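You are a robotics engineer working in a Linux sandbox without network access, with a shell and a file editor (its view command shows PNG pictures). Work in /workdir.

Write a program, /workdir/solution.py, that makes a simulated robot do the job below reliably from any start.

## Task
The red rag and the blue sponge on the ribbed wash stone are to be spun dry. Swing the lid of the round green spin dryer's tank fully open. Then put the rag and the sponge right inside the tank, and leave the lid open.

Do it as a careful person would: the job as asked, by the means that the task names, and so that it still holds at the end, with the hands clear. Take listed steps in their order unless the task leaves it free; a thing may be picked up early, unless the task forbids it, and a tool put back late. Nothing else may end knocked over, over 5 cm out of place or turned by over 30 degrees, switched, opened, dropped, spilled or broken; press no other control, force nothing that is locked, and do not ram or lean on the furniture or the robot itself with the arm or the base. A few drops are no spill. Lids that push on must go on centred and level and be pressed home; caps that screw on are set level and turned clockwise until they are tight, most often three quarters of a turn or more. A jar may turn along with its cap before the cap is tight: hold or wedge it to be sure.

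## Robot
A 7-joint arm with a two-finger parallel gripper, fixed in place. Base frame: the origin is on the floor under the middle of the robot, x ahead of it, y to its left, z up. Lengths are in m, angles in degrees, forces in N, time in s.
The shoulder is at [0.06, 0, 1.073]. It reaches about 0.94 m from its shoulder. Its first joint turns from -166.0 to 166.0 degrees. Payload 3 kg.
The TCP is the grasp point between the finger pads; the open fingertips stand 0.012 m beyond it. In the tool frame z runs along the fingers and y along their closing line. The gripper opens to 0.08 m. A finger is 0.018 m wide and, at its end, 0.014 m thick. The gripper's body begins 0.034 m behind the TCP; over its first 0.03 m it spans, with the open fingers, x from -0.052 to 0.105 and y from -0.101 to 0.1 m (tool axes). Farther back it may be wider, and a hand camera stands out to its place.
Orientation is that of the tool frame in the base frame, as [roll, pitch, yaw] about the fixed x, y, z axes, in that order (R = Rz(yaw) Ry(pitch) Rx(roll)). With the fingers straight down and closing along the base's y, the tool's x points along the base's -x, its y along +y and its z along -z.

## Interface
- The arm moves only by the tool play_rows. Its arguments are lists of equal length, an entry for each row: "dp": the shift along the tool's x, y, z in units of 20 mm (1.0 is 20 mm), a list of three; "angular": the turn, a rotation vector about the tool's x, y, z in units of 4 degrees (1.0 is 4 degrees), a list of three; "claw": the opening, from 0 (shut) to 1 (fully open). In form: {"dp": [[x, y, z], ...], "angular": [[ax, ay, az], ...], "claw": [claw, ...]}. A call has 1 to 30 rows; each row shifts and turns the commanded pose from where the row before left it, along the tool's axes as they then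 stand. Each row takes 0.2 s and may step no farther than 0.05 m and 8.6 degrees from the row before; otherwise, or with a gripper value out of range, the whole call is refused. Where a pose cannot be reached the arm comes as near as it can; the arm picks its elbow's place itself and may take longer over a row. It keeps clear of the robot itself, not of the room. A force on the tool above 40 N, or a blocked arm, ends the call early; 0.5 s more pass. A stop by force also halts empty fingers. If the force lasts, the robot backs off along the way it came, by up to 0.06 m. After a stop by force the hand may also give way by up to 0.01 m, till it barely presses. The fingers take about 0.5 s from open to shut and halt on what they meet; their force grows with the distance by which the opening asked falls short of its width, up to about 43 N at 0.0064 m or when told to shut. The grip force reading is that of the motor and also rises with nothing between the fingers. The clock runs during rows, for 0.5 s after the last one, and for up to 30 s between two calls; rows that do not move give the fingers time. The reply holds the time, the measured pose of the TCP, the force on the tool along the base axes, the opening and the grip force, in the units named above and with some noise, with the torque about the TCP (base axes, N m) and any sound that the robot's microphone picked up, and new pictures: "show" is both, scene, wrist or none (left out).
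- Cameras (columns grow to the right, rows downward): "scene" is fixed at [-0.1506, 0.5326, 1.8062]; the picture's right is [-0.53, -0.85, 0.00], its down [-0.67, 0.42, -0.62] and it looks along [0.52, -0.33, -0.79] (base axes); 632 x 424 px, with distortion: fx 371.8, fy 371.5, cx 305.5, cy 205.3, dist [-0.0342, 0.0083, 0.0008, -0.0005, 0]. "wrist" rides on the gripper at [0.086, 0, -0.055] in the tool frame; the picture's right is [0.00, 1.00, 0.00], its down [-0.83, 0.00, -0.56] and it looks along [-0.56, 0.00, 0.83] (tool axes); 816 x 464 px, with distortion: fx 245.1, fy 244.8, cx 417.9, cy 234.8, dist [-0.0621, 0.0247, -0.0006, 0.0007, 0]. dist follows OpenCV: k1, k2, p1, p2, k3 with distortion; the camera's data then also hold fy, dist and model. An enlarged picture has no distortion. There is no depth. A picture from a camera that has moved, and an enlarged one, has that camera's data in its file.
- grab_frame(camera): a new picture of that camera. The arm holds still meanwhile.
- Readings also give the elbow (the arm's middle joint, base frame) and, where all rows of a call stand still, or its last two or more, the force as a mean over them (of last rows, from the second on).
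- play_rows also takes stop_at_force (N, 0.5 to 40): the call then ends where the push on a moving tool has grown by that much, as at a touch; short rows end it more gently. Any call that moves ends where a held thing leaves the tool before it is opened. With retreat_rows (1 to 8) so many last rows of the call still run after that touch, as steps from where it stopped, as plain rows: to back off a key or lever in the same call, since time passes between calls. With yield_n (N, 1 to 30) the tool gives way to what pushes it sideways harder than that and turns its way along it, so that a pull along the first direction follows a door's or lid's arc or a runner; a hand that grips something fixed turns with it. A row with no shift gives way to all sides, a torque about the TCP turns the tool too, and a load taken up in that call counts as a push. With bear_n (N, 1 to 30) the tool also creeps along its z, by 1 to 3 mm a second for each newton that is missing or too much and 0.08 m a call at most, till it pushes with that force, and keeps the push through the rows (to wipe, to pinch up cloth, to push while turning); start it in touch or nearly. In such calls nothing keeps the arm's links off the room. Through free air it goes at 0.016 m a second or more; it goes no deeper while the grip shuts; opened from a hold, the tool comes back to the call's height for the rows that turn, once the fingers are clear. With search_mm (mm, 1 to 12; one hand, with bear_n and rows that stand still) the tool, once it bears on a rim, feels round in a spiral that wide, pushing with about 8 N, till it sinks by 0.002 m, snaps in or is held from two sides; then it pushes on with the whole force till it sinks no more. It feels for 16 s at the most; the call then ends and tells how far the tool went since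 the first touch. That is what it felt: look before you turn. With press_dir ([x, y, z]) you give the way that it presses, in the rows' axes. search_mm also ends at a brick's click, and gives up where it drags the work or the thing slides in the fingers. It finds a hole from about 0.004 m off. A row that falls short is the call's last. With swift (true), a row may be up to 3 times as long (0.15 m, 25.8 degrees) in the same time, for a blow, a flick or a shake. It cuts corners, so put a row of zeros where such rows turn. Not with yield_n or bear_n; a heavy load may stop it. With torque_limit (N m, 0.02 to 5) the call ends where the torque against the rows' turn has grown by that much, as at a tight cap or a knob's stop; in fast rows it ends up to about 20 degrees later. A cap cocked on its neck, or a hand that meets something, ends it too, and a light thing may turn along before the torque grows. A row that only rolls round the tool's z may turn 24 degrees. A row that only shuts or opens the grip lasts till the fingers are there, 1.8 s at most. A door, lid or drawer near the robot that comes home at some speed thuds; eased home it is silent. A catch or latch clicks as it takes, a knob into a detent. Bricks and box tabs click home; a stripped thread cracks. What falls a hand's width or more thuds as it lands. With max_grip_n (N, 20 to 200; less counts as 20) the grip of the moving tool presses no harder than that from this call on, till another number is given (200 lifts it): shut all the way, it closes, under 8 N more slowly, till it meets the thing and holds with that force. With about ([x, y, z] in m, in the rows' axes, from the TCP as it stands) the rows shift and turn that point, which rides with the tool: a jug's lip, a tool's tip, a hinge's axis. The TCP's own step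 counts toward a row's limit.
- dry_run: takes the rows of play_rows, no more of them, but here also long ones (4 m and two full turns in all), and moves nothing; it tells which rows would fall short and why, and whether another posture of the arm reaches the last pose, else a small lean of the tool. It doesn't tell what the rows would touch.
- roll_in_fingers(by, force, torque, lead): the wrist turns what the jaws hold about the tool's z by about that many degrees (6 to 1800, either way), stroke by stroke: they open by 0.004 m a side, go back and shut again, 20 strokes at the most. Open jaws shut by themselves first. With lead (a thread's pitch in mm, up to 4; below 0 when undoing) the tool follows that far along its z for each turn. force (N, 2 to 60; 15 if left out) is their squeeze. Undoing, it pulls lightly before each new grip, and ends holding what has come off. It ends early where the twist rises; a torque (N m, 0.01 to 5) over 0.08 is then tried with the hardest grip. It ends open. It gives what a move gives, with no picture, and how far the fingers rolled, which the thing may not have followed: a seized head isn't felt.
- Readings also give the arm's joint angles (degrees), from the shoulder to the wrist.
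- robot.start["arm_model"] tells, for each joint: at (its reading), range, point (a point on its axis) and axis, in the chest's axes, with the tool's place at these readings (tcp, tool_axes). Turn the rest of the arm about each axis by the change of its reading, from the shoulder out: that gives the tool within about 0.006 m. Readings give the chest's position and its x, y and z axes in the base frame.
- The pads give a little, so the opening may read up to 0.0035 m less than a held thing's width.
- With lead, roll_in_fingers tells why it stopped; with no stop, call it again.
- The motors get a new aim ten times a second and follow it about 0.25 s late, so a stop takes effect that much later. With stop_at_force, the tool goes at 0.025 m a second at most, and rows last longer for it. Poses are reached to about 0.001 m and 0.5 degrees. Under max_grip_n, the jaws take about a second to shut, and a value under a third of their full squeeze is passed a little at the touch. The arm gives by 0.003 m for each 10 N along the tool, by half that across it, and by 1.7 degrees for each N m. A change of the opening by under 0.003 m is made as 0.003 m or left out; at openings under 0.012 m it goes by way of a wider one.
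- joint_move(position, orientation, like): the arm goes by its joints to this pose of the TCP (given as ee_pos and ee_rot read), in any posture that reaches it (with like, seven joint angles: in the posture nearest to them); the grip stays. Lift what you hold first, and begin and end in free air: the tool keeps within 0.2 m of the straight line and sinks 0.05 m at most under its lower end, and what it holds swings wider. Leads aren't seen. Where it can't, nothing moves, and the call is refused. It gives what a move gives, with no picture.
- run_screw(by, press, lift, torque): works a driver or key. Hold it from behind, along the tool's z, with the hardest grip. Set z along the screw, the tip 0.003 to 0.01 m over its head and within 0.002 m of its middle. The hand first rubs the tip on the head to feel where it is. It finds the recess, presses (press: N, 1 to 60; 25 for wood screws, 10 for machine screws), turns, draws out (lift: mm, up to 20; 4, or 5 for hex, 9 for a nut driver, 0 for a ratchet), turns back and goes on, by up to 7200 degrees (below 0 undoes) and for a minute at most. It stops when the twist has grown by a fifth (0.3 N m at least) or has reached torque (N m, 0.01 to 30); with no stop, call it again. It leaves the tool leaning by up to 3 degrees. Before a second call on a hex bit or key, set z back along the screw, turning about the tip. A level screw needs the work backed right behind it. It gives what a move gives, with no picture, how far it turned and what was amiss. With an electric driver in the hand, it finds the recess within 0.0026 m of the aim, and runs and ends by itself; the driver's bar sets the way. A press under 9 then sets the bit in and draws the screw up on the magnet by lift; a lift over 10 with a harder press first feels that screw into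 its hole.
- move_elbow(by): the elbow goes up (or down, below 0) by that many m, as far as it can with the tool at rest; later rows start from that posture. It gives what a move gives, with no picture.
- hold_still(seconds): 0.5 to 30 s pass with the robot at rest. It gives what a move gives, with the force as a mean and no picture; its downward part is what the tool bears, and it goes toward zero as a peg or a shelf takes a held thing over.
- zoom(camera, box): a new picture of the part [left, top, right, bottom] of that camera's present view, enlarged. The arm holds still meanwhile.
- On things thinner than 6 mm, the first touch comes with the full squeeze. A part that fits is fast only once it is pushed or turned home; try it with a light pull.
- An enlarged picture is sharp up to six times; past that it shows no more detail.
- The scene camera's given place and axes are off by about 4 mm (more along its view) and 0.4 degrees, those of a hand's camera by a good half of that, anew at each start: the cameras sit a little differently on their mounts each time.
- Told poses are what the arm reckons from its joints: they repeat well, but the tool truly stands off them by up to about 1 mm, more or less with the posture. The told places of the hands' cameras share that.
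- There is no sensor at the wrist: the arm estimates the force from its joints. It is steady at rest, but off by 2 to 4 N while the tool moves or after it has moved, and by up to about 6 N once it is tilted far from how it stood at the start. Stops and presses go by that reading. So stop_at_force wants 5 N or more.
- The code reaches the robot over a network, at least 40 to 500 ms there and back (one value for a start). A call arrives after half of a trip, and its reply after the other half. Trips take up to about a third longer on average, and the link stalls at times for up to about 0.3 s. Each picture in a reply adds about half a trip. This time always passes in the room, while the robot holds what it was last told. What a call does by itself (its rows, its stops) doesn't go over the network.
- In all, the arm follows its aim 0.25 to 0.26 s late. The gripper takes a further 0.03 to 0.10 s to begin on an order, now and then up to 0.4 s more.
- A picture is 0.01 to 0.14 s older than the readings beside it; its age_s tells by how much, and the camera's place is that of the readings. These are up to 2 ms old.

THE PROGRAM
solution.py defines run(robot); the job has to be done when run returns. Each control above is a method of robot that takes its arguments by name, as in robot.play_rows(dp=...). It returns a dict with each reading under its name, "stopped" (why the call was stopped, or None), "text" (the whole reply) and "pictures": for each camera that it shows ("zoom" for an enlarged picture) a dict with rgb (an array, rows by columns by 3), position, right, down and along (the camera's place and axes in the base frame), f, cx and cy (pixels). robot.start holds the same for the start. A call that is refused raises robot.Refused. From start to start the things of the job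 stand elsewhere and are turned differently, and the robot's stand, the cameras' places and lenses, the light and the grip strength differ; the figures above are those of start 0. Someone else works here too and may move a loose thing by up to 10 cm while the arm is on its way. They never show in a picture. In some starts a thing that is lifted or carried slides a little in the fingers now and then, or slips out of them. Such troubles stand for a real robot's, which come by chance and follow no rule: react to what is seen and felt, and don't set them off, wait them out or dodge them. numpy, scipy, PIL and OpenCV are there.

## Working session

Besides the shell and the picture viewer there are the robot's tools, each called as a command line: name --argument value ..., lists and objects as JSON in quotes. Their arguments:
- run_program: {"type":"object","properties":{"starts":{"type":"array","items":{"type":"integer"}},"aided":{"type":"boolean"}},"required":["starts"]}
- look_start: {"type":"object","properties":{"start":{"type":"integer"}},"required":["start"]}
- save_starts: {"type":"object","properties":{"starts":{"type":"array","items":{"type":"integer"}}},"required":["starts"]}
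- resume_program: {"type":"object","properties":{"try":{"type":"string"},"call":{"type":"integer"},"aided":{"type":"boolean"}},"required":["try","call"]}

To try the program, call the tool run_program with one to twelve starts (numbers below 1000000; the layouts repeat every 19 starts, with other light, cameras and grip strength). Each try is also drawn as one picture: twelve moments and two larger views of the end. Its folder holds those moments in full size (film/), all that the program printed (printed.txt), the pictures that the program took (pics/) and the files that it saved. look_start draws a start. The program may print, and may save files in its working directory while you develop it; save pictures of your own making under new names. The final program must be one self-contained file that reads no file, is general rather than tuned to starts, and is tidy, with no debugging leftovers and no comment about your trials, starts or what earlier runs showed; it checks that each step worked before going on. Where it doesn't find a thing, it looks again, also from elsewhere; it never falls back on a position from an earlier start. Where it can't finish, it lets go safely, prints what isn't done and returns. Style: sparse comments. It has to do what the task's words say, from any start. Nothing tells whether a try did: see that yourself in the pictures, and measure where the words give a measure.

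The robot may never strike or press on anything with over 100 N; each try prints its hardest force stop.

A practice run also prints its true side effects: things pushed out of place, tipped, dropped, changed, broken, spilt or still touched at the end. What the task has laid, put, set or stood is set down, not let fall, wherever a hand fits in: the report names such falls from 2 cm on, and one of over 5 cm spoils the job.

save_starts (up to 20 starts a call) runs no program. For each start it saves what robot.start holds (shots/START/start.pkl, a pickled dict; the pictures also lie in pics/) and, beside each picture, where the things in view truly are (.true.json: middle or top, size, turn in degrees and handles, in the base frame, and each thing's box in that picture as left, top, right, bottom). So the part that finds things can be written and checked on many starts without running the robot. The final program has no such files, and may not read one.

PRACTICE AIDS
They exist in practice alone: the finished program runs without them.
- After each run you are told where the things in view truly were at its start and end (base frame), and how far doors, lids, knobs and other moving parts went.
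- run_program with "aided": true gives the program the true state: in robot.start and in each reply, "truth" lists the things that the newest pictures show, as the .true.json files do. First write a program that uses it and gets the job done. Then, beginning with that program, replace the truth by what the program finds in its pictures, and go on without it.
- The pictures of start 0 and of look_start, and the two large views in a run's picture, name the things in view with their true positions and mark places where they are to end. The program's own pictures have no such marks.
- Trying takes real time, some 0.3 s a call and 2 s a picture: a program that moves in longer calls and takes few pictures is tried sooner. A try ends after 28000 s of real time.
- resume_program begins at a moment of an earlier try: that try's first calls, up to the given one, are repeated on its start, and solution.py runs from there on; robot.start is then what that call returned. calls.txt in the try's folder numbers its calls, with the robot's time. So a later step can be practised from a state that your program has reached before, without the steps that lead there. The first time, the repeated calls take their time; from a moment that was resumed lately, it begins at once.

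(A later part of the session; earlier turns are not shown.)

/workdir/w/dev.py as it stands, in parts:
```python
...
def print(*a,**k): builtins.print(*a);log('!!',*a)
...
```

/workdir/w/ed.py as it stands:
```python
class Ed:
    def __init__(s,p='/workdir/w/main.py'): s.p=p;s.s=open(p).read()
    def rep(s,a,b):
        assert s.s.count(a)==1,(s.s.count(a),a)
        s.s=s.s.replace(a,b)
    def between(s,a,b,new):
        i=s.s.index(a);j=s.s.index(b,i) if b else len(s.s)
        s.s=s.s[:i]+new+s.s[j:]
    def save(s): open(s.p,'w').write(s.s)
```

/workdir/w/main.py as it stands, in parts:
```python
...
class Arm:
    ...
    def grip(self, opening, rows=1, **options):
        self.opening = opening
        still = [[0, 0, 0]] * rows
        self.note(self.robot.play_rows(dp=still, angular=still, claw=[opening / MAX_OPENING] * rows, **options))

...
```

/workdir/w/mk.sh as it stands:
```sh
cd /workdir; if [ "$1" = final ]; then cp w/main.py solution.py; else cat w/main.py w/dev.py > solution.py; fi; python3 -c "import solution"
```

View /workdir/runs/014_start1/film.png

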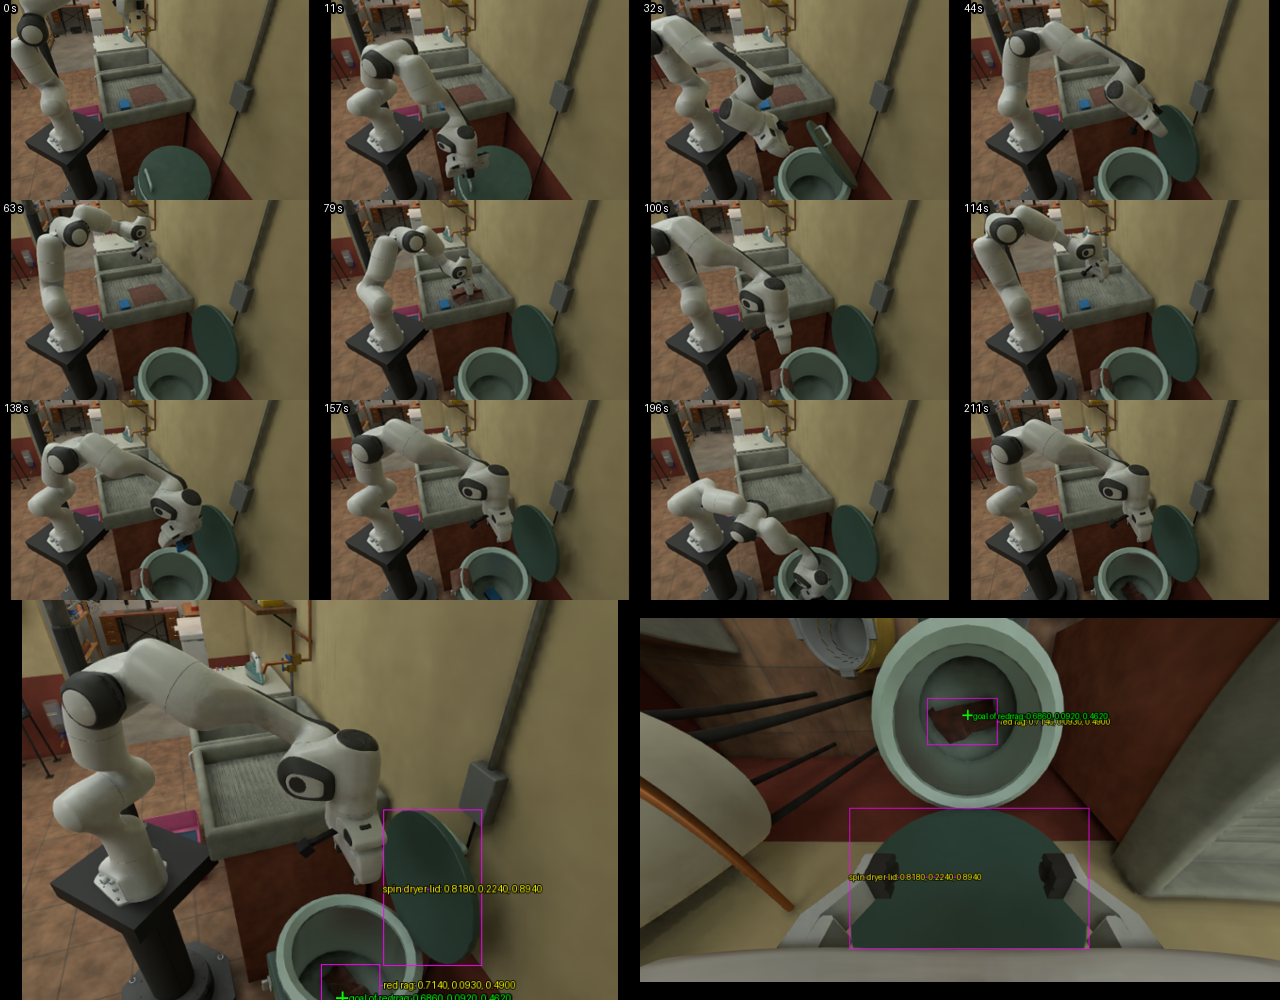

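```bash
cd /workdir && for r in runs/012_* runs/013_* runs/014_*; do echo $r; grep -E "grip<pinch|grip<pick_sponge" -A1 $r/log.txt | grep -E "grip<pinch|grip<pick_sponge|carry" | sed -E 's/p\[.*\] F\[[^]]*\]//; s/q\[.*\]//' | head -14; done
```

```text
runs/012_start0
159.5 grip<pinch                w0.0637 g0.3  
162.2 grip<pinch                w0.0026 g43.3  
165.9 carry<carry               w0.0026 g42.4  
197.3 grip<pick_sponge          w0.0285 g12.4  
199.6 carry<carry               w0.0237 g16.8  
236.2 grip<pinch                w0.0640 g0.3  
238.7 grip<pinch                w0.0038 g43.3  
242.4 carry<carry               w0.0038 g42.8  
299.9 grip<pick_sponge          w0.0266 g12.9  
302.2 carry<carry               w0.0230 g17.4  
runs/012_start1
 73.3 grip<pinch                w0.0641 g0.0  
 76.0 grip<pinch                w0.0029 g23.1  
 79.7 carry<carry               w0.0029 g23.0  
113.5 grip<pick_sponge          w0.0266 g14.4  
115.8 carry<carry               w0.0245 g16.8  
runs/012_start2
 93.2 grip<pinch                w0.0638 g0.0  
 95.7 grip<pinch                w0.0028 g26.3  
 99.3 carry<carry               w0.0028 g27.0  
132.2 grip<pick_sponge          w0.0258 g15.0  
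134.4 carry<carry               w0.0258 g15.1  
174.9 grip<pinch                w0.0627 g0.2  
177.2 grip<pinch                w0.0062 g20.6  
180.8 carry<carry               w0.0053 g18.6  
runs/012_start3
111.7 grip<pinch                w0.0638 g0.0  
114.1 grip<pinch                w0.0026 g35.3  
117.6 carry<carry               w0.0026 g35.3  
162.0 grip<pinch                w0.0643 g0.9  
164.8 grip<pinch                w0.0046 g35.2  
168.1 carry<carry               w0.0043 g34.7  
runs/013_start0
 96.5 grip<pinch                w0.0640 g0.1  
 99.0 grip<pinch                w0.0026 g42.5  
102.7 carry<carry               w0.0026 g43.2  
143.1 grip<pick_sponge          w0.0282 g12.9  
145.4 carry<carry               w0.0240 g17.9  
181.1 grip<pinch                w0.0637 g0.1  
182.1 grip<pinch                w0.0397 g0.0  in row 1: the force on the tool passed its limit at 40
186.9 carry<carry               w0.0000 g33.5  
241.3 grip<pinch                w0.0640 g0.1  
242.2 grip<pinch                w0.0467 g0.1  in row 1: the force on the tool passed its limit at 40
247.1 carry<carry               w0.0000 g33.4  
278.3 grip<pick_sponge          w0.0291 g12.0  
280.6 carry<carry               w0.0234 g16.7  
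322.7 grip<pinch                w0.0640 g0.1  
runs/013_start1
 75.6 grip<pinch                w0.0641 g0.1  
 81.5 grip<pinch                w0.0065 g5.2  
 86.0 carry<carry               w0.0022 g22.7  
141.7 grip<pick_sponge          w0.0274 g12.7  
144.0 carry<carry               w0.0248 g16.3  
224.4 grip<pick_sponge          w0.0259 g14.3  
226.7 carry<carry               w0.0238 g16.8  
runs/013_start2
 72.5 grip<pinch                w0.0638 g0.1  
 75.0 grip<pinch                w0.0022 g27.7  
 78.9 carry<carry               w0.0022 g27.6  
113.3 grip<pick_sponge          w0.0283 g13.1  
115.6 carry<carry               w0.0258 g15.3  
152.8 grip<pinch                w0.0633 g0.0  
155.3 grip<pinch                w0.0084 g23.2  
158.4 carry<carry               w0.0078 g21.7  
216.2 grip<pick_sponge          w0.0246 g13.4  
218.3 carry<carry               w0.0132 g15.6  
runs/013_start3
 67.5 grip<pinch                w0.0638 g0.1  
 73.3 grip<pinch                w0.0029 g15.3  
 76.8 carry<carry               w0.0029 g15.8  
131.0 grip<pinch                w0.0641 g0.5  
136.7 grip<pinch                w0.0074 g7.0  
140.3 carry<carry               w0.0065 g4.1  
190.4 grip<pick_sponge          w0.0269 g13.6  
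192.3 carry<carry               w0.0235 g17.8  
231.2 grip<pick_sponge          w0.0278 g13.1  
233.4 carry<carry               w0.0235 g17.7  
runs/014_start0
 71.3 grip<pinch                w0.0640 g0.0  
 73.8 grip<pinch                w0.0026 g43.3  
 77.5 carry<carry               w0.0026 g43.4  
119.6 grip<pick_sponge          w0.0282 g13.2  
121.9 carry<carry               w0.0243 g17.0  
runs/014_start1
 73.2 grip<pinch                w0.0641 g0.1  
 79.1 grip<pinch                w0.0036 g3.1  
 82.8 carry<carry               w0.0036 g2.6  
128.5 grip<pick_sponge          w0.0266 g14.5  
130.8 carry<carry               w0.0248 g16.5  
171.6 grip<pinch                w0.0637 g0.2  
177.5 grip<pinch                w0.0076 g3.8  
182.4 carry<carry               w0.0040 g22.6  
runs/014_start2
102.5 grip<pinch                w0.0638 g0.0  
105.0 grip<pinch                w0.0028 g28.3  
108.9 carry<carry               w0.0028 g27.5  
148.2 grip<pick_sponge          w0.0280 g12.9  
150.5 carry<carry               w0.0258 g15.0  
runs/014_start3
 67.5 grip<pinch                w0.0638 g0.1  
 73.2 grip<pinch                w0.0029 g15.5  
 76.8 carry<carry               w0.0029 g15.3  
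105.6 grip<pick_sponge          w0.0283 g13.5  
107.6 carry<carry               w0.0240 g17.5  
163.0 grip<pick_sponge          w0.0247 g12.8  
165.2 carry<carry               w0.0096 g15.4  
213.1 grip<pinch                w0.0641 g0.1  
218.8 grip<pinch                w0.0072 g9.0  
222.4 carry<carry               w0.0065 g7.0  
```

```bash
cd /workdir && for r in 010_start112 012_start1 013_start1 014_start1; do echo $r; grep -n "max_grip_n\|bear_n" runs/$r/solution.py; done; for r in runs/009_* runs/010_*; do echo $r $(grep -E "grip<pi" $r/log.txt | sed -E 's/p\[.*\] F\[[^]]*\]//; s/q\[.*\]//; s/ +/ /g' | head -4 | tr '\n' '|'); done; for r in 012_start1 013_start1 014_start1 012_start3 013_start3; do echo $r; grep -E "grip<pinch" -B3 -A1 runs/$r/log.txt | head -6| cut -c1-170; done
```

```text
010_start112
762:        arm.grip(0.064, rows=2, bear_n=6)
763:        arm.grip(0.0, rows=2, bear_n=6, max_grip_n=200)
783:        arm.grip(0.0, max_grip_n=20)
012_start1
770:        arm.grip(PINCH, rows=2, bear_n=6)
771:        arm.grip(0.0, rows=2, bear_n=6, max_grip_n=200)
840:        arm.grip(0.0, max_grip_n=20)
013_start1
787:        arm.grip(PINCH, rows=2, bear_n=6)
788:        arm.grip(0.0, rows=2, bear_n=6, max_grip_n=200)
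860:        arm.grip(0.0, max_grip_n=20)
014_start1
788:        arm.grip(PINCH, rows=2, bear_n=6)
789:        arm.grip(0.0, rows=2, bear_n=6, max_grip_n=200)
861:        arm.grip(0.0, max_grip_n=20)
runs/009_start100 66.2 grip<pick_rag w0.0638 g0.0 | 68.6 grip<pick_rag w0.0027 g29.3 |123.0 grip<pick_sponge w0.0277 g13.2 |
runs/009_start101 67.3 grip<pick_rag w0.0639 g0.1 | 73.1 grip<pick_rag w0.0059 g4.7 |127.3 grip<pick_sponge w0.0260 g13.5 |
runs/009_start104 71.5 grip<pick_rag w0.0637 g0.0 | 73.9 grip<pick_rag w0.0022 g40.6 |127.8 grip<pick_sponge w0.0277 g12.8 |
runs/010_start112 68.0 grip<pick_rag w0.0641 g0.1 | 73.7 grip<pick_rag w0.0068 g4.1 |128.1 grip<pick_sponge w0.0266 g14.6 |
runs/010_start113 76.5 grip<pick_rag w0.0638 g0.0 | 79.1 grip<pick_rag w0.0027 g23.1 |135.6 grip<pick_sponge w0.0266 g14.7 |
runs/010_start114 74.9 grip<pick_rag w0.0640 g0.1 | 80.8 grip<pick_rag w0.0033 g4.3 |139.4 grip<pick_sponge w0.0274 g12.4 |
runs/010_start115 77.1 grip<pick_rag w0.0639 g0.1 | 83.1 grip<pick_rag w0.0064 g8.1 |142.9 grip<pick_sponge w0.0281 g12.6 |
runs/010_start116 68.7 grip<pick_rag w0.0637 g0.2 | 74.5 grip<pick_rag w0.0056 g2.7 |127.9 grip<pick_sponge w0.0281 g13.0 |
runs/010_start117 72.0 grip<pick_rag w0.0641 g0.1 | 77.9 grip<pick_rag w0.0068 g6.3 |134.9 grip<pick_sponge w0.0292 g12.6 |
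runs/010_start118 66.5 grip<pick_rag w0.0637 g0.0 | 72.2 grip<pick_rag w0.0024 g12.4 |127.6 grip<pick_sponge w0.0270 g14.0 |
runs/010_start119 68.5 grip<pick_rag w0.0635 g0.0 | 74.3 grip<pick_rag w0.0056 g3.1 |125.8 grip<pick_sponge w0.0229 g19.2 |
runs/010_start120 79.8 grip<pick_rag w0.0640 g0.1 | 85.8 grip<pick_rag w0.0032 g7.6 |145.3 grip<pick_sponge w0.0282 g12.4 |
runs/010_start121 78.6 grip<pick_rag w0.0641 g0.0 | 81.6 grip<pick_rag w0.0025 g36.8 |143.7 grip<pick_sponge w0.0286 g12.2 |
runs/010_start122 68.7 grip<pick_rag w0.0640 g0.1 | 74.5 grip<pick_rag w0.0028 g17.3 |128.2 grip<pick_sponge w0.0279 g13.5 |
runs/010_start123 76.9 grip<pick_rag w0.0640 g0.0 | 83.0 grip<pick_rag w0.0070 g5.5 |144.6 grip<pick_sponge w0.0275 g13.2 |
012_start1
 67.1 pick_rag<pick            p[0.269, 0.555, 0.859] r[-180, 0, -135] F[0.8, -1.6, -0.5] w0.0641 g0.0 q[74, 25, -4, 118, 3, 37, 22] 
 71.0 touch<pinch              p[0.269, 0.556, 0.822] r[-180, 0, -135] F[0.6, -0.2, 0.4] w0.0641 g0.1 q[73, 30, -4, 117, 3, 33, 22] in row 15: the force on the tool chang
 72.2 touch<pinch              p[0.269, 0.556, 0.822] r[-180, 0, -135] F[0.0, -0.5, 0.5] w0.0641 g0.0 q[73, 30, -4, 117, 3, 33, 22] in row 2: the force on the tool change
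 73.3 grip<pinch               p[0.269, 0.555, 0.822] r[-180, 0, -135] F[-1.9, -5.0, 7.3] w0.0641 g0.0 q[73, 30, -4, 118, 3, 33, 22] 
 76.0 grip<pinch               p[0.269, 0.556, 0.822] r[180, 0, -135] F[-1.4, -3.9, 6.9] w0.0029 g23.1 q[73, 30, -4, 118, 3, 33, 22] 
 79.7 carry<carry              p[0.269, 0.555, 1.116] r[-180, 0, -135] F[0.2, -0.8, -1.1] w0.0029 g23.0 q[71, 6, -2, 104, 0, 70, 24] 
013_start1
 69.3 pick_rag<pick            p[0.269, 0.562, 0.86] r[-180, 0, -135] F[-0.4, -2.2, 0.1] w0.0641 g0.0 q[73, 26, -3, 117, 2, 38, 23] 
 73.3 touch<pinch              p[0.269, 0.563, 0.822] r[-180, 0, -135] F[0.6, -1.8, 0.8] w0.0641 g0.1 q[72, 30, -3, 116, 2, 34, 23] in row 15: the force on the tool chang
 74.5 touch<pinch              p[0.27, 0.563, 0.822] r[-180, 0, -135] F[2.3, -0.1, 0.0] w0.0641 g0.0 q[72, 30, -3, 116, 2, 34, 23] in row 3: the force on the tool changed
 75.6 grip<pinch               p[0.27, 0.563, 0.822] r[-180, 0, -135] F[-0.1, -2.1, 7.1] w0.0641 g0.1 q[72, 30, -3, 116, 2, 33, 23] 
 81.5 grip<pinch               p[0.269, 0.562, 0.822] r[180, 0, -135] F[-0.9, -1.4, 6.0] w0.0065 g5.2 q[72, 30, -2, 116, 2, 33, 23] 
 86.0 carry<carry              p[0.27, 0.564, 1.115] r[180, 0, -135] F[0.9, 0.3, -2.1] w0.0022 g22.7 q[70, 8, 0, 102, 0, 70, 25] 
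014_start1
 67.1 pick_rag<pick            p[0.269, 0.563, 0.858] r[-180, 0, -135] F[0.6, -1.8, -0.6] w0.0641 g0.1 q[74, 26, -4, 116, 3, 38, 22] 
 70.9 touch<pinch              p[0.269, 0.562, 0.823] r[-180, 0, -135] F[0.9, -0.9, -0.1] w0.0641 g0.0 q[73, 30, -4, 116, 3, 34, 22] in row 14: the force on the tool chan
 72.1 touch<pinch              p[0.269, 0.563, 0.822] r[-180, 0, -135] F[0.3, -0.7, 1.1] w0.0641 g0.1 q[73, 30, -4, 116, 3, 34, 22] in row 2: the force on the tool change
 73.2 grip<pinch               p[0.27, 0.563, 0.822] r[180, 0, -135] F[0.1, -1.8, 5.9] w0.0641 g0.1 q[73, 31, -3, 116, 3, 34, 22] 
 79.1 grip<pinch               p[0.27, 0.563, 0.822] r[180, 0, -135] F[1.9, -2.1, 6.1] w0.0036 g3.1 q[73, 30, -3, 116, 3, 33, 22] 
 82.8 carry<carry              p[0.27, 0.564, 1.116] r[180, 0, -135] F[0.2, -0.5, 0.3] w0.0036 g2.6 q[71, 8, -2, 102, 0, 70, 24] 
012_start3
106.1 pick_rag<pick            p[0.304, 0.591, 0.858] r[180, 0, -135] F[1.1, -0.8, -0.3] w0.0638 g0.0 q[70, 32, -3, 107, 3, 41, 21] 
109.7 touch<pinch              p[0.304, 0.592, 0.821] r[180, 0, -135] F[0.8, -0.4, -0.3] w0.0638 g0.1 q[70, 36, -3, 106, 3, 38, 21] in row 14: the force on the tool chang
110.8 touch<pinch              p[0.304, 0.592, 0.821] r[180, 0, -135] F[1.0, 0.1, 0.0] w0.0638 g0.1 q[70, 36, -3, 106, 3, 38, 21] in row 3: the force on the tool changed 
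111.7 grip<pinch               p[0.305, 0.592, 0.821] r[-180, 0, -135] F[1.0, 0.0, 5.6] w0.0638 g0.0 q[70, 36, -3, 107, 2, 37, 21] 
114.1 grip<pinch               p[0.305, 0.592, 0.821] r[180, 0, -135] F[0.1, -1.2, 6.2] w0.0026 g35.3 q[70, 36, -2, 107, 3, 38, 21] 
117.6 carry<carry              p[0.304, 0.592, 1.114] r[180, 0, -135] F[0.8, 0.2, 0.4] w0.0026 g35.3 q[68, 15, -1, 93, 0, 72, 22] 
013_start3
 61.8 pick_rag<pick            p[0.304, 0.595, 0.858] r[-180, 0, -135] F[1.1, 0.6, -0.5] w0.0638 g0.0 q[68, 32, 0, 106, 0, 42, 23] 
 65.5 touch<pinch              p[0.305, 0.595, 0.821] r[-180, 0, -135] F[0.4, -0.8, 0.9] w0.0638 g0.1 q[68, 36, 0, 105, 0, 38, 23] in row 15: the force on the tool change
 66.6 touch<pinch              p[0.305, 0.596, 0.821] r[-180, 0, -135] F[0.3, -0.8, 0.8] w0.0638 g0.1 q[68, 36, 0, 105, 0, 39, 23] in row 3: the force on the tool changed
 67.5 grip<pinch               p[0.305, 0.596, 0.821] r[-180, 0, -135] F[0.1, -2.2, 5.9] w0.0638 g0.1 q[68, 36, 0, 106, 0, 38, 23] 
 73.3 grip<pinch               p[0.304, 0.596, 0.821] r[-180, 0, -135] F[-0.7, 0.3, 6.3] w0.0029 g15.3 q[68, 36, 0, 106, 0, 38, 23] 
 76.8 carry<carry              p[0.306, 0.597, 1.116] r[-180, 0, -135] F[1.3, -1.4, -1.7] w0.0029 g15.8 q[66, 16, 2, 90, -1, 74, 23] 
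```

```bash
cd /workdir && for r in runs/00[1-8]_*; do [ -f $r/solution.py ] && echo $r $(grep -c "max_grip_n=200" $r/solution.py) $(cat $r/log.txt $r/printed.txt 2>/dev/null | grep -E "grip<pick_rag" | sed -E 's/p\[.*\] F\[[^]]*\]//; s/q\[.*\]//; s/ +/ /g' | head -2 | tr '\n' '|'); done; sed -n 36,46p runs/014_start1/calls.txt; cp solution.py /tmp/sol_hook.py
cat > solution.py <<'E'
def run(robot):
    Z=[[0,0,0]]
    def g(tag,c,n=1,**k):
        r=robot.play_rows(dp=Z*n,angular=Z*n,claw=[c]*n,**k)
        print(tag,r['clock'],r['ee_pos'],r['contact_force'],r['gripper_width'],r['finger_force'],r['stopped']);return r
    print(robot.start['clock'],robot.start['gripper_width'])
    r=g('bear shut, no limit',0.0,2,bear_n=6)
    print(r['text'])
    g('again',0.0)
    g('again5',0.0,5)
    r=robot.play_rows(dp=[[0,0,-1]]*10,angular=Z*10,claw=[0]*10);print(r['gripper_width'],r['finger_force'])
E
```

```text
runs/002_start5 0
runs/003_start5 0
runs/004_start5 0
runs/005_start11 0
runs/007_start4 0 67.7 grip<pick_rag w0.0640 g0.2 | 70.3 grip<pick_rag w0.0022 g32.8 |
runs/008_start100 0
runs/008_start101 0
runs/008_start102 0 61.1 grip<pick_rag w0.0640 g0.4 | 63.9 grip<pick_rag w0.0027 g34.9 |
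runs/008_start103 0 62.4 grip<pick_rag w0.0637 g0.1 | 65.0 grip<pick_rag w0.0026 g27.2 |
runs/008_start104 0 59.4 grip<pick_rag w0.0640 g0.1 | 60.6 grip<pick_rag w0.0000 g31.0 |
runs/008_start105 0 70.5 grip<pick_rag w0.0641 g0.0 | 73.2 grip<pick_rag w0.0025 g44.2 |
runs/008_start106 0 66.6 grip<pick_rag w0.0639 g0.2 | 69.3 grip<pick_rag w0.0027 g36.9 |
runs/008_start107 0 59.1 grip<pick_rag w0.0636 g0.0 | 61.5 grip<pick_rag w0.0027 g30.8 |
runs/008_start108 0 62.7 grip<pick_rag w0.0641 g0.0 | 65.1 grip<pick_rag w0.0022 g41.0 |
runs/008_start109 0 75.8 grip<pick_rag w0.0639 g0.2 | 82.0 grip<pick_rag w0.0070 g8.1 |
runs/008_start110 0 57.1 grip<pick_rag w0.0638 g0.3 | 62.9 grip<pick_rag w0.0075 g8.3 |
runs/008_start111 0 79.8 grip<pick_rag w0.0640 g0.2 | 82.2 grip<pick_rag w0.0025 g42.9 |
36 67.1 s play_rows
37 67.3 s grab_frame
38 70.9 s play_rows
39 72.1 s play_rows
40 73.2 s play_rows
41 79.1 s play_rows
42 82.8 s play_rows
43 87.3 s play_rows
44 90.6 s play_rows
45 92.1 s play_rows
46 94.4 s play_rows
```

resume_program --try "014_start1" --call 41

```text
start 1: the program ran to its end; ended at 86 s after 4 calls; force stops 0; side effects: stone rag is still touched; picture: runs/015_start1/film.png
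truly, at the start (base frame, m): spin dryer lid middle [0.684, 0.09, 0.713], turned to -0.0 degrees (shut 0.0, open 92.0); sponge middle [0.212, 0.353, 0.825]; red rag middle [0.268, 0.554, 0.81], its own corners [[0.282, 0.38, 0.809], [0.438, 0.559, 0.811], [0.258, 0.72, 0.81], [0.101, 0.54, 0.812]], 100% lying open
truly, at the end (base frame, m): spin dryer lid middle [0.818, 0.224, 0.894], turned to 92.0 degrees (shut 0.0, open 92.0); sponge middle [0.212, 0.353, 0.825]; spin dryer drum top [0.686, 0.092, 0.462], turned -45.0 degrees; red rag middle [0.264, 0.565, 0.954], its own corners [[0.215, 0.537, 0.871], [0.307, 0.605, 0.882], [0.283, 0.568, 0.883], [0.223, 0.528, 0.879]], 20% lying open
truly, parts that move: spin dryer lid turns from 0 (shut) to 92 (open) degrees: -0 at the start, -0 to 92 on the way, 92 at the end; water heater gas valve turns from 0 (shut) to 90 (open) degrees: -0 at the start, -0 to -0 on the way, -0 at the end; spin dryer dial turns from 0 (shut) to 90 (open) degrees: -0 at the start, -0 to -0 on the way, -0 at the end
79.1 0.0036
bear shut, no limit 80.2 [0.2696, 0.5627, 0.8222] [1.9, -2.1, 6.1] 0.0036 3.3 None
clock: 80.2
ee_pos: [0.2696, 0.5627, 0.8222]
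ee_rot: [179.9, 0.2, -134.9]
contact_force: [1.9, -2.1, 6.1]
mean force: [1.94, -2.09, 6.12]
ft_torque: [0.16, 0.08, -0.07]
gripper_width: 0.0036
finger_force: 3.3
joint angles: [73.0, 30.5, -3.4, 116.1, 3.1, 33.2, 22.4]
elbow: [0.132, 0.22, 1.3038]
joints allow a turn about the tool's z of: [130.0, -270.0]
chest position: [-0.0001, -0.0002, 1.0729]
chest axes: [[1.0, 0.0, 0.0], [0.0, 1.0, 0.0001], [0.0, -0.0001, 1.0]]
again 81.1 [0.2696, 0.5627, 0.8222] [1.9, -2.1, 6.0] 0.0036 3.3 None
again5 82.8 [0.2696, 0.5627, 0.8222] [1.9, -2.1, 6.1] 0.0036 2.9 None
0.0036 2.3
```

```bash
cd /workdir && cat > solution.py <<'E'
def run(robot):
    Z=[[0,0,0]]
    def g(tag,c,n=1,**k):
        r=robot.play_rows(dp=Z*n,angular=Z*n,claw=[c]*n,**k)
        print(tag,r['clock'],r['ee_pos'],r['contact_force'],r['gripper_width'],r['finger_force'],r['stopped']);return r
    g('limit 200',0.0,1,max_grip_n=200)
    g('limit 40',0.0,1,max_grip_n=40)
    g('limit 20',0.0,1,max_grip_n=20)
    g('limit 200',0.0,1,max_grip_n=200)
    r=robot.hold_still(seconds=5);print(r['gripper_width'],r['finger_force'])
    g('open a bit',0.2,1)
    g('shut',0.0,1)
    g('shut',0.0,4)
    r=robot.play_rows(dp=[[0,0,-1]]*10,angular=Z*10,claw=[0]*10);print(r['gripper_width'],r['finger_force'])
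E
```

```text
(no output)
```

resume_program --try "014_start1" --call 41

```text
start 1: the program ran to its end; ended at 96 s after 9 calls; force stops 0; side effects: stone rag is still touched; picture: runs/016_start1/film.png
truly, at the start (base frame, m): spin dryer lid middle [0.684, 0.09, 0.713], turned to -0.0 degrees (shut 0.0, open 92.0); sponge middle [0.212, 0.353, 0.825]; red rag middle [0.268, 0.554, 0.81], its own corners [[0.282, 0.38, 0.809], [0.438, 0.559, 0.811], [0.258, 0.72, 0.81], [0.101, 0.54, 0.812]], 100% lying open
truly, at the end (base frame, m): spin dryer lid middle [0.818, 0.224, 0.894], turned to 92.0 degrees (shut 0.0, open 92.0); sponge middle [0.212, 0.353, 0.825]; spin dryer drum top [0.686, 0.092, 0.462], turned -45.0 degrees; red rag middle [0.266, 0.559, 0.952], its own corners [[0.222, 0.487, 0.882], [0.329, 0.593, 0.883], [0.299, 0.577, 0.878], [0.244, 0.531, 0.878]], 19% lying open
truly, parts that move: spin dryer lid turns from 0 (shut) to 92 (open) degrees: -0 at the start, -0 to 92 on the way, 92 at the end
limit 200 80.0 [0.2696, 0.5627, 0.8222] [1.9, -2.1, 6.0] 0.0036 3.3 None
limit 40 80.9 [0.2695, 0.5627, 0.8222] [2.0, -2.2, 6.2] 0.0036 3.3 None
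limit 20 82.3 [0.2694, 0.563, 0.8222] [1.3, -2.6, 5.7] 0.0029 23.3 None
limit 200 83.2 [0.2694, 0.563, 0.8222] [1.2, -2.6, 5.7] 0.0029 22.9 None
0.0029 22.3
open a bit 90.4 [0.2693, 0.5629, 0.8224] [1.9, -2.7, 1.9] 0.0158 0.1 None
shut 91.5 [0.2693, 0.5629, 0.8225] [2.0, -2.7, 1.8] 0.0029 23.0 None
shut 93.0 [0.2693, 0.5629, 0.8225] [2.0, -2.7, 1.8] 0.0029 22.5 None
0.0029 22.9
```

```bash
cd /workdir/w && python3 - <<'E'
from ed import Ed
e=Ed()
e.rep('''        """Presses the open fingertips on cloth and shuts them."""
''','''        """Presses the open fingertips on cloth and shuts them, anew if they stall in its folds."""
''')
e.rep('''        arm.grip(0.0, rows=2, bear_n=6, max_grip_n=200)
''','''        arm.grip(0.0, rows=2, bear_n=6, max_grip_n=200)
        for _ in range(2):
            if arm.reply["finger_force"] < 18:
                arm.grip(0.016)
                arm.grip(0.0)
''')
e.save()
E
cd .. && sh w/mk.sh && rm -f log.txt && cat w/sum.sh && tail -3 solution.py
```

```text
for r in runs/$1_*; do echo "== $r $(grep -E 'lid_angle|angle_to' $r/log.txt | awk '{printf "%s ",$3}') | $(grep -E '^# (intersect|fit_sponge)' $r/log.txt | sed -E 's/.*\(\[([0-9.]*), ([0-9.]*).*/\1,\2/' | awk -F, '{printf "%d,%d ",$1*1000,$2*1000}')"; grep -E "!!|passed its limit|left the tool|SOUND|blocked|short" $r/log.txt | grep -v Done | sed -E 's/ q\[[^]]*\]//; s/ +/ /g' | cut -c1-170; done
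def _st(r,a):
    s=a[0].stone;cv2.imwrite('stone.png',np.clip(s.inset*1000,0,255).astype(np.uint8));return _r(s.middle),round(float(s.cast),3)
_wrap(Job,'find_stone',_st)
```

run_program --starts '[200,201,202,203,204,205,206,207,208,209,210,211]'

```text
start 200: the program ran to its end; ended at 164 s after 77 calls; force stops 0; side effects: none; picture: runs/017_start200/film.png
truly, at the start (base frame, m): spin dryer lid middle [0.72, 0.126, 0.713], turned to -0.0 degrees (shut 0.0, open 92.0); sponge middle [0.247, 0.389, 0.825]; red rag middle [0.304, 0.589, 0.81], its own corners [[0.317, 0.415, 0.809], [0.474, 0.595, 0.811], [0.294, 0.755, 0.81], [0.137, 0.576, 0.812]], 100% lying open
truly, at the end (base frame, m): spin dryer lid middle [0.853, 0.259, 0.894], turned to 92.0 degrees (shut 0.0, open 92.0); sponge middle [0.703, 0.116, 0.493]; spin dryer drum top [0.721, 0.127, 0.462], turned -45.0 degrees; red rag middle [0.698, 0.13, 0.468], its own corners [[0.609, 0.206, 0.463], [0.767, 0.076, 0.461], [0.74, 0.119, 0.461], [0.666, 0.163, 0.462]], 33% lying open
truly, parts that move: spin dryer lid turns from 0 (shut) to 92 (open) degrees: -0 at the start, -0 to 92 on the way, 92 at the end; water heater gas valve turns from 0 (shut) to 90 (open) degrees: -0 at the start, -0 to -0 on the way, -0 at the end; spin dryer dial turns from 0 (shut) to 90 (open) degrees: -0 at the start, -0 to -0 on the way, -0 at the end
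Done.

start 201: the program ran to its end; ended at 173 s after 79 calls; force stops 0; side effects: none; picture: runs/017_start201/film.png
truly, at the start (base frame, m): spin dryer lid middle [0.755, 0.09, 0.713], turned to -0.0 degrees (shut 0.0, open 92.0); sponge middle [0.283, 0.353, 0.825]; red rag middle [0.339, 0.554, 0.81], its own corners [[0.352, 0.38, 0.809], [0.509, 0.559, 0.811], [0.329, 0.72, 0.81], [0.172, 0.54, 0.812]], 100% lying open
truly, at the end (base frame, m): spin dryer lid middle [0.889, 0.224, 0.894], turned to 92.0 degrees (shut 0.0, open 92.0); sponge middle [0.743, 0.1, 0.509]; red rag middle [0.736, 0.095, 0.473], its own corners [[0.671, 0.031, 0.461], [0.766, 0.015, 0.464], [0.781, 0.125, 0.463], [0.706, 0.09, 0.465]], 30% lying open; spin dryer dial middle [0.59, -0.046, 0.63], turned to -0.0 degrees (shut 0.0, open 90.0)
truly, parts that move: spin dryer lid turns from 0 (shut) to 92 (open) degrees: -0 at the start, -0 to 92 on the way, 92 at the end; water heater gas valve turns from 0 (shut) to 90 (open) degrees: -0 at the start, -0 to -0 on the way, -0 at the end; spin dryer dial turns from 0 (shut) to 90 (open) degrees: -0 at the start, -0 to -0 on the way, -0 at the end
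Done.

start 202: the program ran to its end; ended at 159 s after 77 calls; force stops 0; side effects: none; picture: runs/017_start202/film.png
truly, at the start (base frame, m): spin dryer lid middle [0.72, 0.126, 0.713], turned to -0.0 degrees (shut 0.0, open 92.0); sponge middle [0.247, 0.389, 0.825]; red rag middle [0.304, 0.589, 0.81], its own corners [[0.317, 0.415, 0.809], [0.474, 0.595, 0.811], [0.294, 0.755, 0.81], [0.137, 0.576, 0.812]], 100% lying open
truly, at the end (base frame, m): spin dryer lid middle [0.853, 0.259, 0.894], turned to 92.0 degrees (shut 0.0, open 92.0); sponge middle [0.706, 0.117, 0.492]; spin dryer drum top [0.721, 0.127, 0.462], turned -45.0 degrees; red rag middle [0.698, 0.131, 0.471], its own corners [[0.626, 0.111, 0.466], [0.755, 0.05, 0.465], [0.727, 0.141, 0.461], [0.662, 0.149, 0.462]], 30% lying open; water heater gas valve middle [0.901, -0.248, 0.9], turned to -0.0 degrees (shut 0.0, open 90.0); spin dryer dial middle [0.555, -0.011, 0.63], turned to -0.0 degrees (shut 0.0, open 90.0)
truly, parts that move: spin dryer lid turns from 0 (shut) to 92 (open) degrees: -0 at the start, -0 to 92 on the way, 92 at the end; water heater gas valve turns from 0 (shut) to 90 (open) degrees: -0 at the start, -0 to -0 on the way, -0 at the end; spin dryer dial turns from 0 (shut) to 90 (open) degrees: -0 at the start, -0 to -0 on the way, -0 at the end
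Done.

start 203: the program ran to its end; ended at 168 s after 79 calls; force stops 0; side effects: none; picture: runs/017_start203/film.png
truly, at the start (base frame, m): spin dryer lid middle [0.684, 0.09, 0.713], turned to -0.0 degrees (shut 0.0, open 92.0); sponge middle [0.212, 0.353, 0.825]; red rag middle [0.268, 0.554, 0.81], its own corners [[0.282, 0.38, 0.809], [0.438, 0.559, 0.811], [0.258, 0.72, 0.81], [0.101, 0.54, 0.812]], 100% lying open
truly, at the end (base frame, m): spin dryer lid middle [0.818, 0.224, 0.894], turned to 92.0 degrees (shut 0.0, open 92.0); sponge middle [0.691, 0.096, 0.493]; spin dryer drum top [0.686, 0.092, 0.462], turned -45.0 degrees; red rag middle [0.687, 0.093, 0.469], its own corners [[0.672, 0.136, 0.461], [0.732, 0.049, 0.463], [0.738, 0.059, 0.461], [0.666, 0.122, 0.461]], 22% lying open; water heater gas valve middle [0.866, -0.284, 0.9], turned to -0.0 degrees (shut 0.0, open 90.0); spin dryer dial middle [0.52, -0.046, 0.63], turned to -0.0 degrees (shut 0.0, open 90.0)
truly, parts that move: spin dryer lid turns from 0 (shut) to 92 (open) degrees: -0 at the start, -0 to 92 on the way, 92 at the end; water heater gas valve turns from 0 (shut) to 90 (open) degrees: -0 at the start, -0 to -0 on the way, -0 at the end; spin dryer dial turns from 0 (shut) to 90 (open) degrees: -0 at the start, -0 to -0 on the way, -0 at the end
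Done.

start 204: the program ran to its end; ended at 170 s after 76 calls; force stops 0; side effects: none; picture: runs/017_start204/film.png
truly, at the start (base frame, m): spin dryer lid middle [0.684, 0.09, 0.713], turned to -0.0 degrees (shut 0.0, open 92.0); sponge middle [0.212, 0.353, 0.825]; red rag middle [0.268, 0.554, 0.81], its own corners [[0.282, 0.38, 0.809], [0.438, 0.559, 0.811], [0.258, 0.72, 0.81], [0.101, 0.54, 0.812]], 100% lying open
truly, at the end (base frame, m): spin dryer lid middle [0.818, 0.224, 0.894], turned to 92.0 degrees (shut 0.0, open 92.0); sponge middle [0.685, 0.088, 0.49]; spin dryer drum top [0.686, 0.092, 0.462], turned -45.0 degrees; red rag middle [0.693, 0.116, 0.472], its own corners [[0.59, 0.08, 0.461], [0.719, 0.028, 0.465], [0.709, 0.109, 0.462], [0.636, 0.145, 0.466]], 30% lying open; spin dryer dial middle [0.52, -0.046, 0.63], turned to -0.0 degrees (shut 0.0, open 90.0)
truly, parts that move: spin dryer lid turns from 0 (shut) to 92 (open) degrees: -0 at the start, -0 to 92 on the way, 92 at the end; water heater gas valve turns from 0 (shut) to 90 (open) degrees: -0 at the start, -0 to -0 on the way, -0 at the end; spin dryer dial turns from 0 (shut) to 90 (open) degrees: -0 at the start, -0 to -0 on the way, -0 at the end
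Done.

start 205: the program ran to its end; ended at 166 s after 77 calls; force stops 0; side effects: none; picture: runs/017_start205/film.png
truly, at the start (base frame, m): spin dryer lid middle [0.684, 0.09, 0.713], turned to -0.0 degrees (shut 0.0, open 92.0); sponge middle [0.212, 0.353, 0.825]; red rag middle [0.269, 0.554, 0.81], its own corners [[0.282, 0.379, 0.809], [0.439, 0.559, 0.811], [0.258, 0.72, 0.81], [0.101, 0.54, 0.812]], 100% lying open
truly, at the end (base frame, m): spin dryer lid middle [0.818, 0.224, 0.894], turned to 92.0 degrees (shut 0.0, open 92.0); sponge middle [0.688, 0.094, 0.495]; spin dryer drum top [0.686, 0.092, 0.462], turned -45.0 degrees; red rag middle [0.69, 0.102, 0.471], its own corners [[0.663, 0.154, 0.463], [0.727, 0.051, 0.463], [0.731, 0.092, 0.465], [0.614, 0.097, 0.461]], 29% lying open; water heater gas valve middle [0.866, -0.284, 0.9], turned to -0.0 degrees (shut 0.0, open 90.0)
truly, parts that move: spin dryer lid turns from 0 (shut) to 92 (open) degrees: -0 at the start, -0 to 92 on the way, 92 at the end; water heater gas valve turns from 0 (shut) to 90 (open) degrees: -0 at the start, -0 to -0 on the way, -0 at the end; spin dryer dial turns from 0 (shut) to 90 (open) degrees: -0 at the start, -0 to -0 on the way, -0 at the end
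Done.

start 206: the program ran to its end; ended at 157 s after 76 calls; force stops 0; side effects: none; picture: runs/017_start206/film.png
truly, at the start (base frame, m): spin dryer lid middle [0.649, 0.126, 0.713], turned to -0.0 degrees (shut 0.0, open 92.0); sponge middle [0.177, 0.389, 0.825]; red rag middle [0.233, 0.589, 0.81], its own corners [[0.246, 0.415, 0.809], [0.403, 0.595, 0.811], [0.223, 0.755, 0.81], [0.066, 0.576, 0.812]], 100% lying open
truly, at the end (base frame, m): spin dryer lid middle [0.783, 0.259, 0.894], turned to 92.0 degrees (shut 0.0, open 92.0); sponge middle [0.654, 0.132, 0.488]; spin dryer drum top [0.651, 0.127, 0.462], turned -45.0 degrees; red rag middle [0.633, 0.112, 0.47], its own corners [[0.578, 0.137, 0.461], [0.661, 0.042, 0.465], [0.659, 0.122, 0.462], [0.605, 0.142, 0.461]], 28% lying open
truly, parts that move: spin dryer lid turns from 0 (shut) to 92 (open) degrees: -0 at the start, -0 to 92 on the way, 92 at the end; water heater gas valve turns from 0 (shut) to 90 (open) degrees: -0 at the start, -0 to -0 on the way, -0 at the end; spin dryer dial turns from 0 (shut) to 90 (open) degrees: -0 at the start, -0 to -0 on the way, -0 at the end
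Done.

start 207: the program ran to its end; ended at 187 s after 78 calls; force stops 0; side effects: none; picture: runs/017_start207/film.png
truly, at the start (base frame, m): spin dryer lid middle [0.684, 0.09, 0.713], turned to -0.0 degrees (shut 0.0, open 92.0); sponge middle [0.212, 0.353, 0.825]; red rag middle [0.269, 0.554, 0.81], its own corners [[0.282, 0.379, 0.809], [0.439, 0.559, 0.811], [0.258, 0.72, 0.81], [0.101, 0.54, 0.812]], 100% lying open
truly, at the end (base frame, m): spin dryer lid middle [0.818, 0.224, 0.894], turned to 92.0 degrees (shut 0.0, open 92.0); sponge middle [0.696, 0.111, 0.489]; spin dryer drum top [0.686, 0.092, 0.462], turned -45.0 degrees; red rag middle [0.675, 0.075, 0.469], its own corners [[0.585, 0.146, 0.463], [0.74, 0.035, 0.461], [0.704, 0.062, 0.462], [0.643, 0.119, 0.463]], 28% lying open
truly, parts that move: spin dryer lid turns from 0 (shut) to 92 (open) degrees: -0 at the start, -0 to 92 on the way, 92 at the end; water heater gas valve turns from 0 (shut) to 90 (open) degrees: -0 at the start, -0 to -0 on the way, -0 at the end; spin dryer dial turns from 0 (shut) to 90 (open) degrees: -0 at the start, -0 to -0 on the way, -0 at the end
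Done.

start 208: the program ran to its end; ended at 165 s after 77 calls; force stops 0; side effects: none; picture: runs/017_start208/film.png
truly, at the start (base frame, m): spin dryer lid middle [0.684, 0.09, 0.713], turned to -0.0 degrees (shut 0.0, open 92.0); sponge middle [0.212, 0.353, 0.825]; red rag middle [0.269, 0.554, 0.81], its own corners [[0.282, 0.379, 0.809], [0.439, 0.559, 0.811], [0.258, 0.72, 0.81], [0.101, 0.54, 0.812]], 100% lying open
truly, at the end (base frame, m): spin dryer lid middle [0.818, 0.224, 0.894], turned to 92.0 degrees (shut 0.0, open 92.0); sponge middle [0.685, 0.094, 0.494]; spin dryer drum top [0.686, 0.092, 0.462], turned -45.0 degrees; red rag middle [0.667, 0.082, 0.47], its own corners [[0.571, 0.053, 0.462], [0.7, 0.026, 0.461], [0.69, 0.085, 0.461], [0.62, 0.12, 0.465]], 28% lying open; water heater gas valve middle [0.866, -0.284, 0.9], turned to -0.0 degrees (shut 0.0, open 90.0); spin dryer dial middle [0.52, -0.046, 0.63], turned to -0.0 degrees (shut 0.0, open 90.0)
truly, parts that move: spin dryer lid turns from 0 (shut) to 92 (open) degrees: -0 at the start, -0 to 92 on the way, 92 at the end; water heater gas valve turns from 0 (shut) to 90 (open) degrees: -0 at the start, -0 to -0 on the way, -0 at the end; spin dryer dial turns from 0 (shut) to 90 (open) degrees: -0 at the start, -0 to -0 on the way, -0 at the end
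Done.

start 209: the program ran to its end; ended at 178 s after 79 calls; force stops 0; side effects: none; picture: runs/017_start209/film.png
truly, at the start (base frame, m): spin dryer lid middle [0.684, 0.09, 0.713], turned to -0.0 degrees (shut 0.0, open 92.0); sponge middle [0.212, 0.353, 0.825]; red rag middle [0.269, 0.554, 0.81], its own corners [[0.282, 0.379, 0.809], [0.439, 0.559, 0.811], [0.258, 0.72, 0.81], [0.101, 0.54, 0.812]], 100% lying open
truly, at the end (base frame, m): spin dryer lid middle [0.818, 0.224, 0.894], turned to 92.0 degrees (shut 0.0, open 92.0); sponge middle [0.697, 0.102, 0.49]; spin dryer drum top [0.686, 0.092, 0.462], turned -45.0 degrees; red rag middle [0.69, 0.107, 0.469], its own corners [[0.603, 0.106, 0.461], [0.722, 0.045, 0.461], [0.791, 0.126, 0.461], [0.643, 0.22, 0.465]], 41% lying open
truly, parts that move: spin dryer lid turns from 0 (shut) to 92 (open) degrees: -0 at the start, -0 to 92 on the way, 92 at the end; water heater gas valve turns from 0 (shut) to 90 (open) degrees: -0 at the start, -0 to -0 on the way, -0 at the end; spin dryer dial turns from 0 (shut) to 90 (open) degrees: -0 at the start, -0 to -0 on the way, -0 at the end
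Done.

start 210: the program ran to its end; ended at 167 s after 78 calls; force stops 1, the hardest at 40 N; side effects: none; picture: runs/017_start210/film.png
truly, at the start (base frame, m): spin dryer lid middle [0.684, 0.09, 0.713], turned to -0.0 degrees (shut 0.0, open 92.0); sponge middle [0.212, 0.353, 0.825]; red rag middle [0.269, 0.554, 0.81], its own corners [[0.282, 0.379, 0.809], [0.439, 0.559, 0.811], [0.258, 0.72, 0.81], [0.101, 0.54, 0.812]], 100% lying open
truly, at the end (base frame, m): spin dryer lid middle [0.818, 0.224, 0.894], turned to 92.0 degrees (shut 0.0, open 92.0); sponge middle [0.687, 0.094, 0.495]; spin dryer drum top [0.686, 0.092, 0.462], turned -45.0 degrees; red rag middle [0.679, 0.103, 0.47], its own corners [[0.613, 0.092, 0.464], [0.721, 0.025, 0.465], [0.698, 0.094, 0.461], [0.649, 0.129, 0.461]], 28% lying open
truly, parts that move: spin dryer lid turns from 0 (shut) to 92 (open) degrees: -0 at the start, -0 to 92 on the way, 92 at the end; water heater gas valve turns from 0 (shut) to 90 (open) degrees: -0 at the start, -0 to -0 on the way, -0 at the end; spin dryer dial turns from 0 (shut) to 90 (open) degrees: -0 at the start, -0 to -0 on the way, -0 at the end
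Done.

start 211: the program ran to its end; ended at 197 s after 79 calls; force stops 0; side effects: none; picture: runs/017_start211/film.png
truly, at the start (base frame, m): spin dryer lid middle [0.72, 0.055, 0.713], turned to -0.0 degrees (shut 0.0, open 92.0); sponge middle [0.247, 0.318, 0.825]; red rag middle [0.304, 0.519, 0.81], its own corners [[0.317, 0.344, 0.809], [0.474, 0.524, 0.811], [0.293, 0.685, 0.81], [0.137, 0.505, 0.812]], 100% lying open
truly, at the end (base frame, m): spin dryer lid middle [0.853, 0.189, 0.894], turned to 92.0 degrees (shut 0.0, open 92.0); sponge middle [0.708, 0.045, 0.488]; spin dryer drum top [0.721, 0.057, 0.462], turned -45.0 degrees; red rag middle [0.714, 0.067, 0.471], its own corners [[0.66, 0.107, 0.468], [0.749, -0.008, 0.461], [0.755, 0.043, 0.461], [0.678, 0.081, 0.463]], 33% lying open; water heater gas valve middle [0.901, -0.319, 0.9], turned to -0.0 degrees (shut 0.0, open 90.0)
truly, parts that move: spin dryer lid turns from 0 (shut) to 92 (open) degrees: -0 at the start, -0 to 92 on the way, 92 at the end; water heater gas valve turns from 0 (shut) to 90 (open) degrees: -0 at the start, -0 to -0 on the way, -0 at the end; spin dryer dial turns from 0 (shut) to 90 (open) degrees: -0 at the start, -0 to -0 on the way, -0 at the end
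Done.
```

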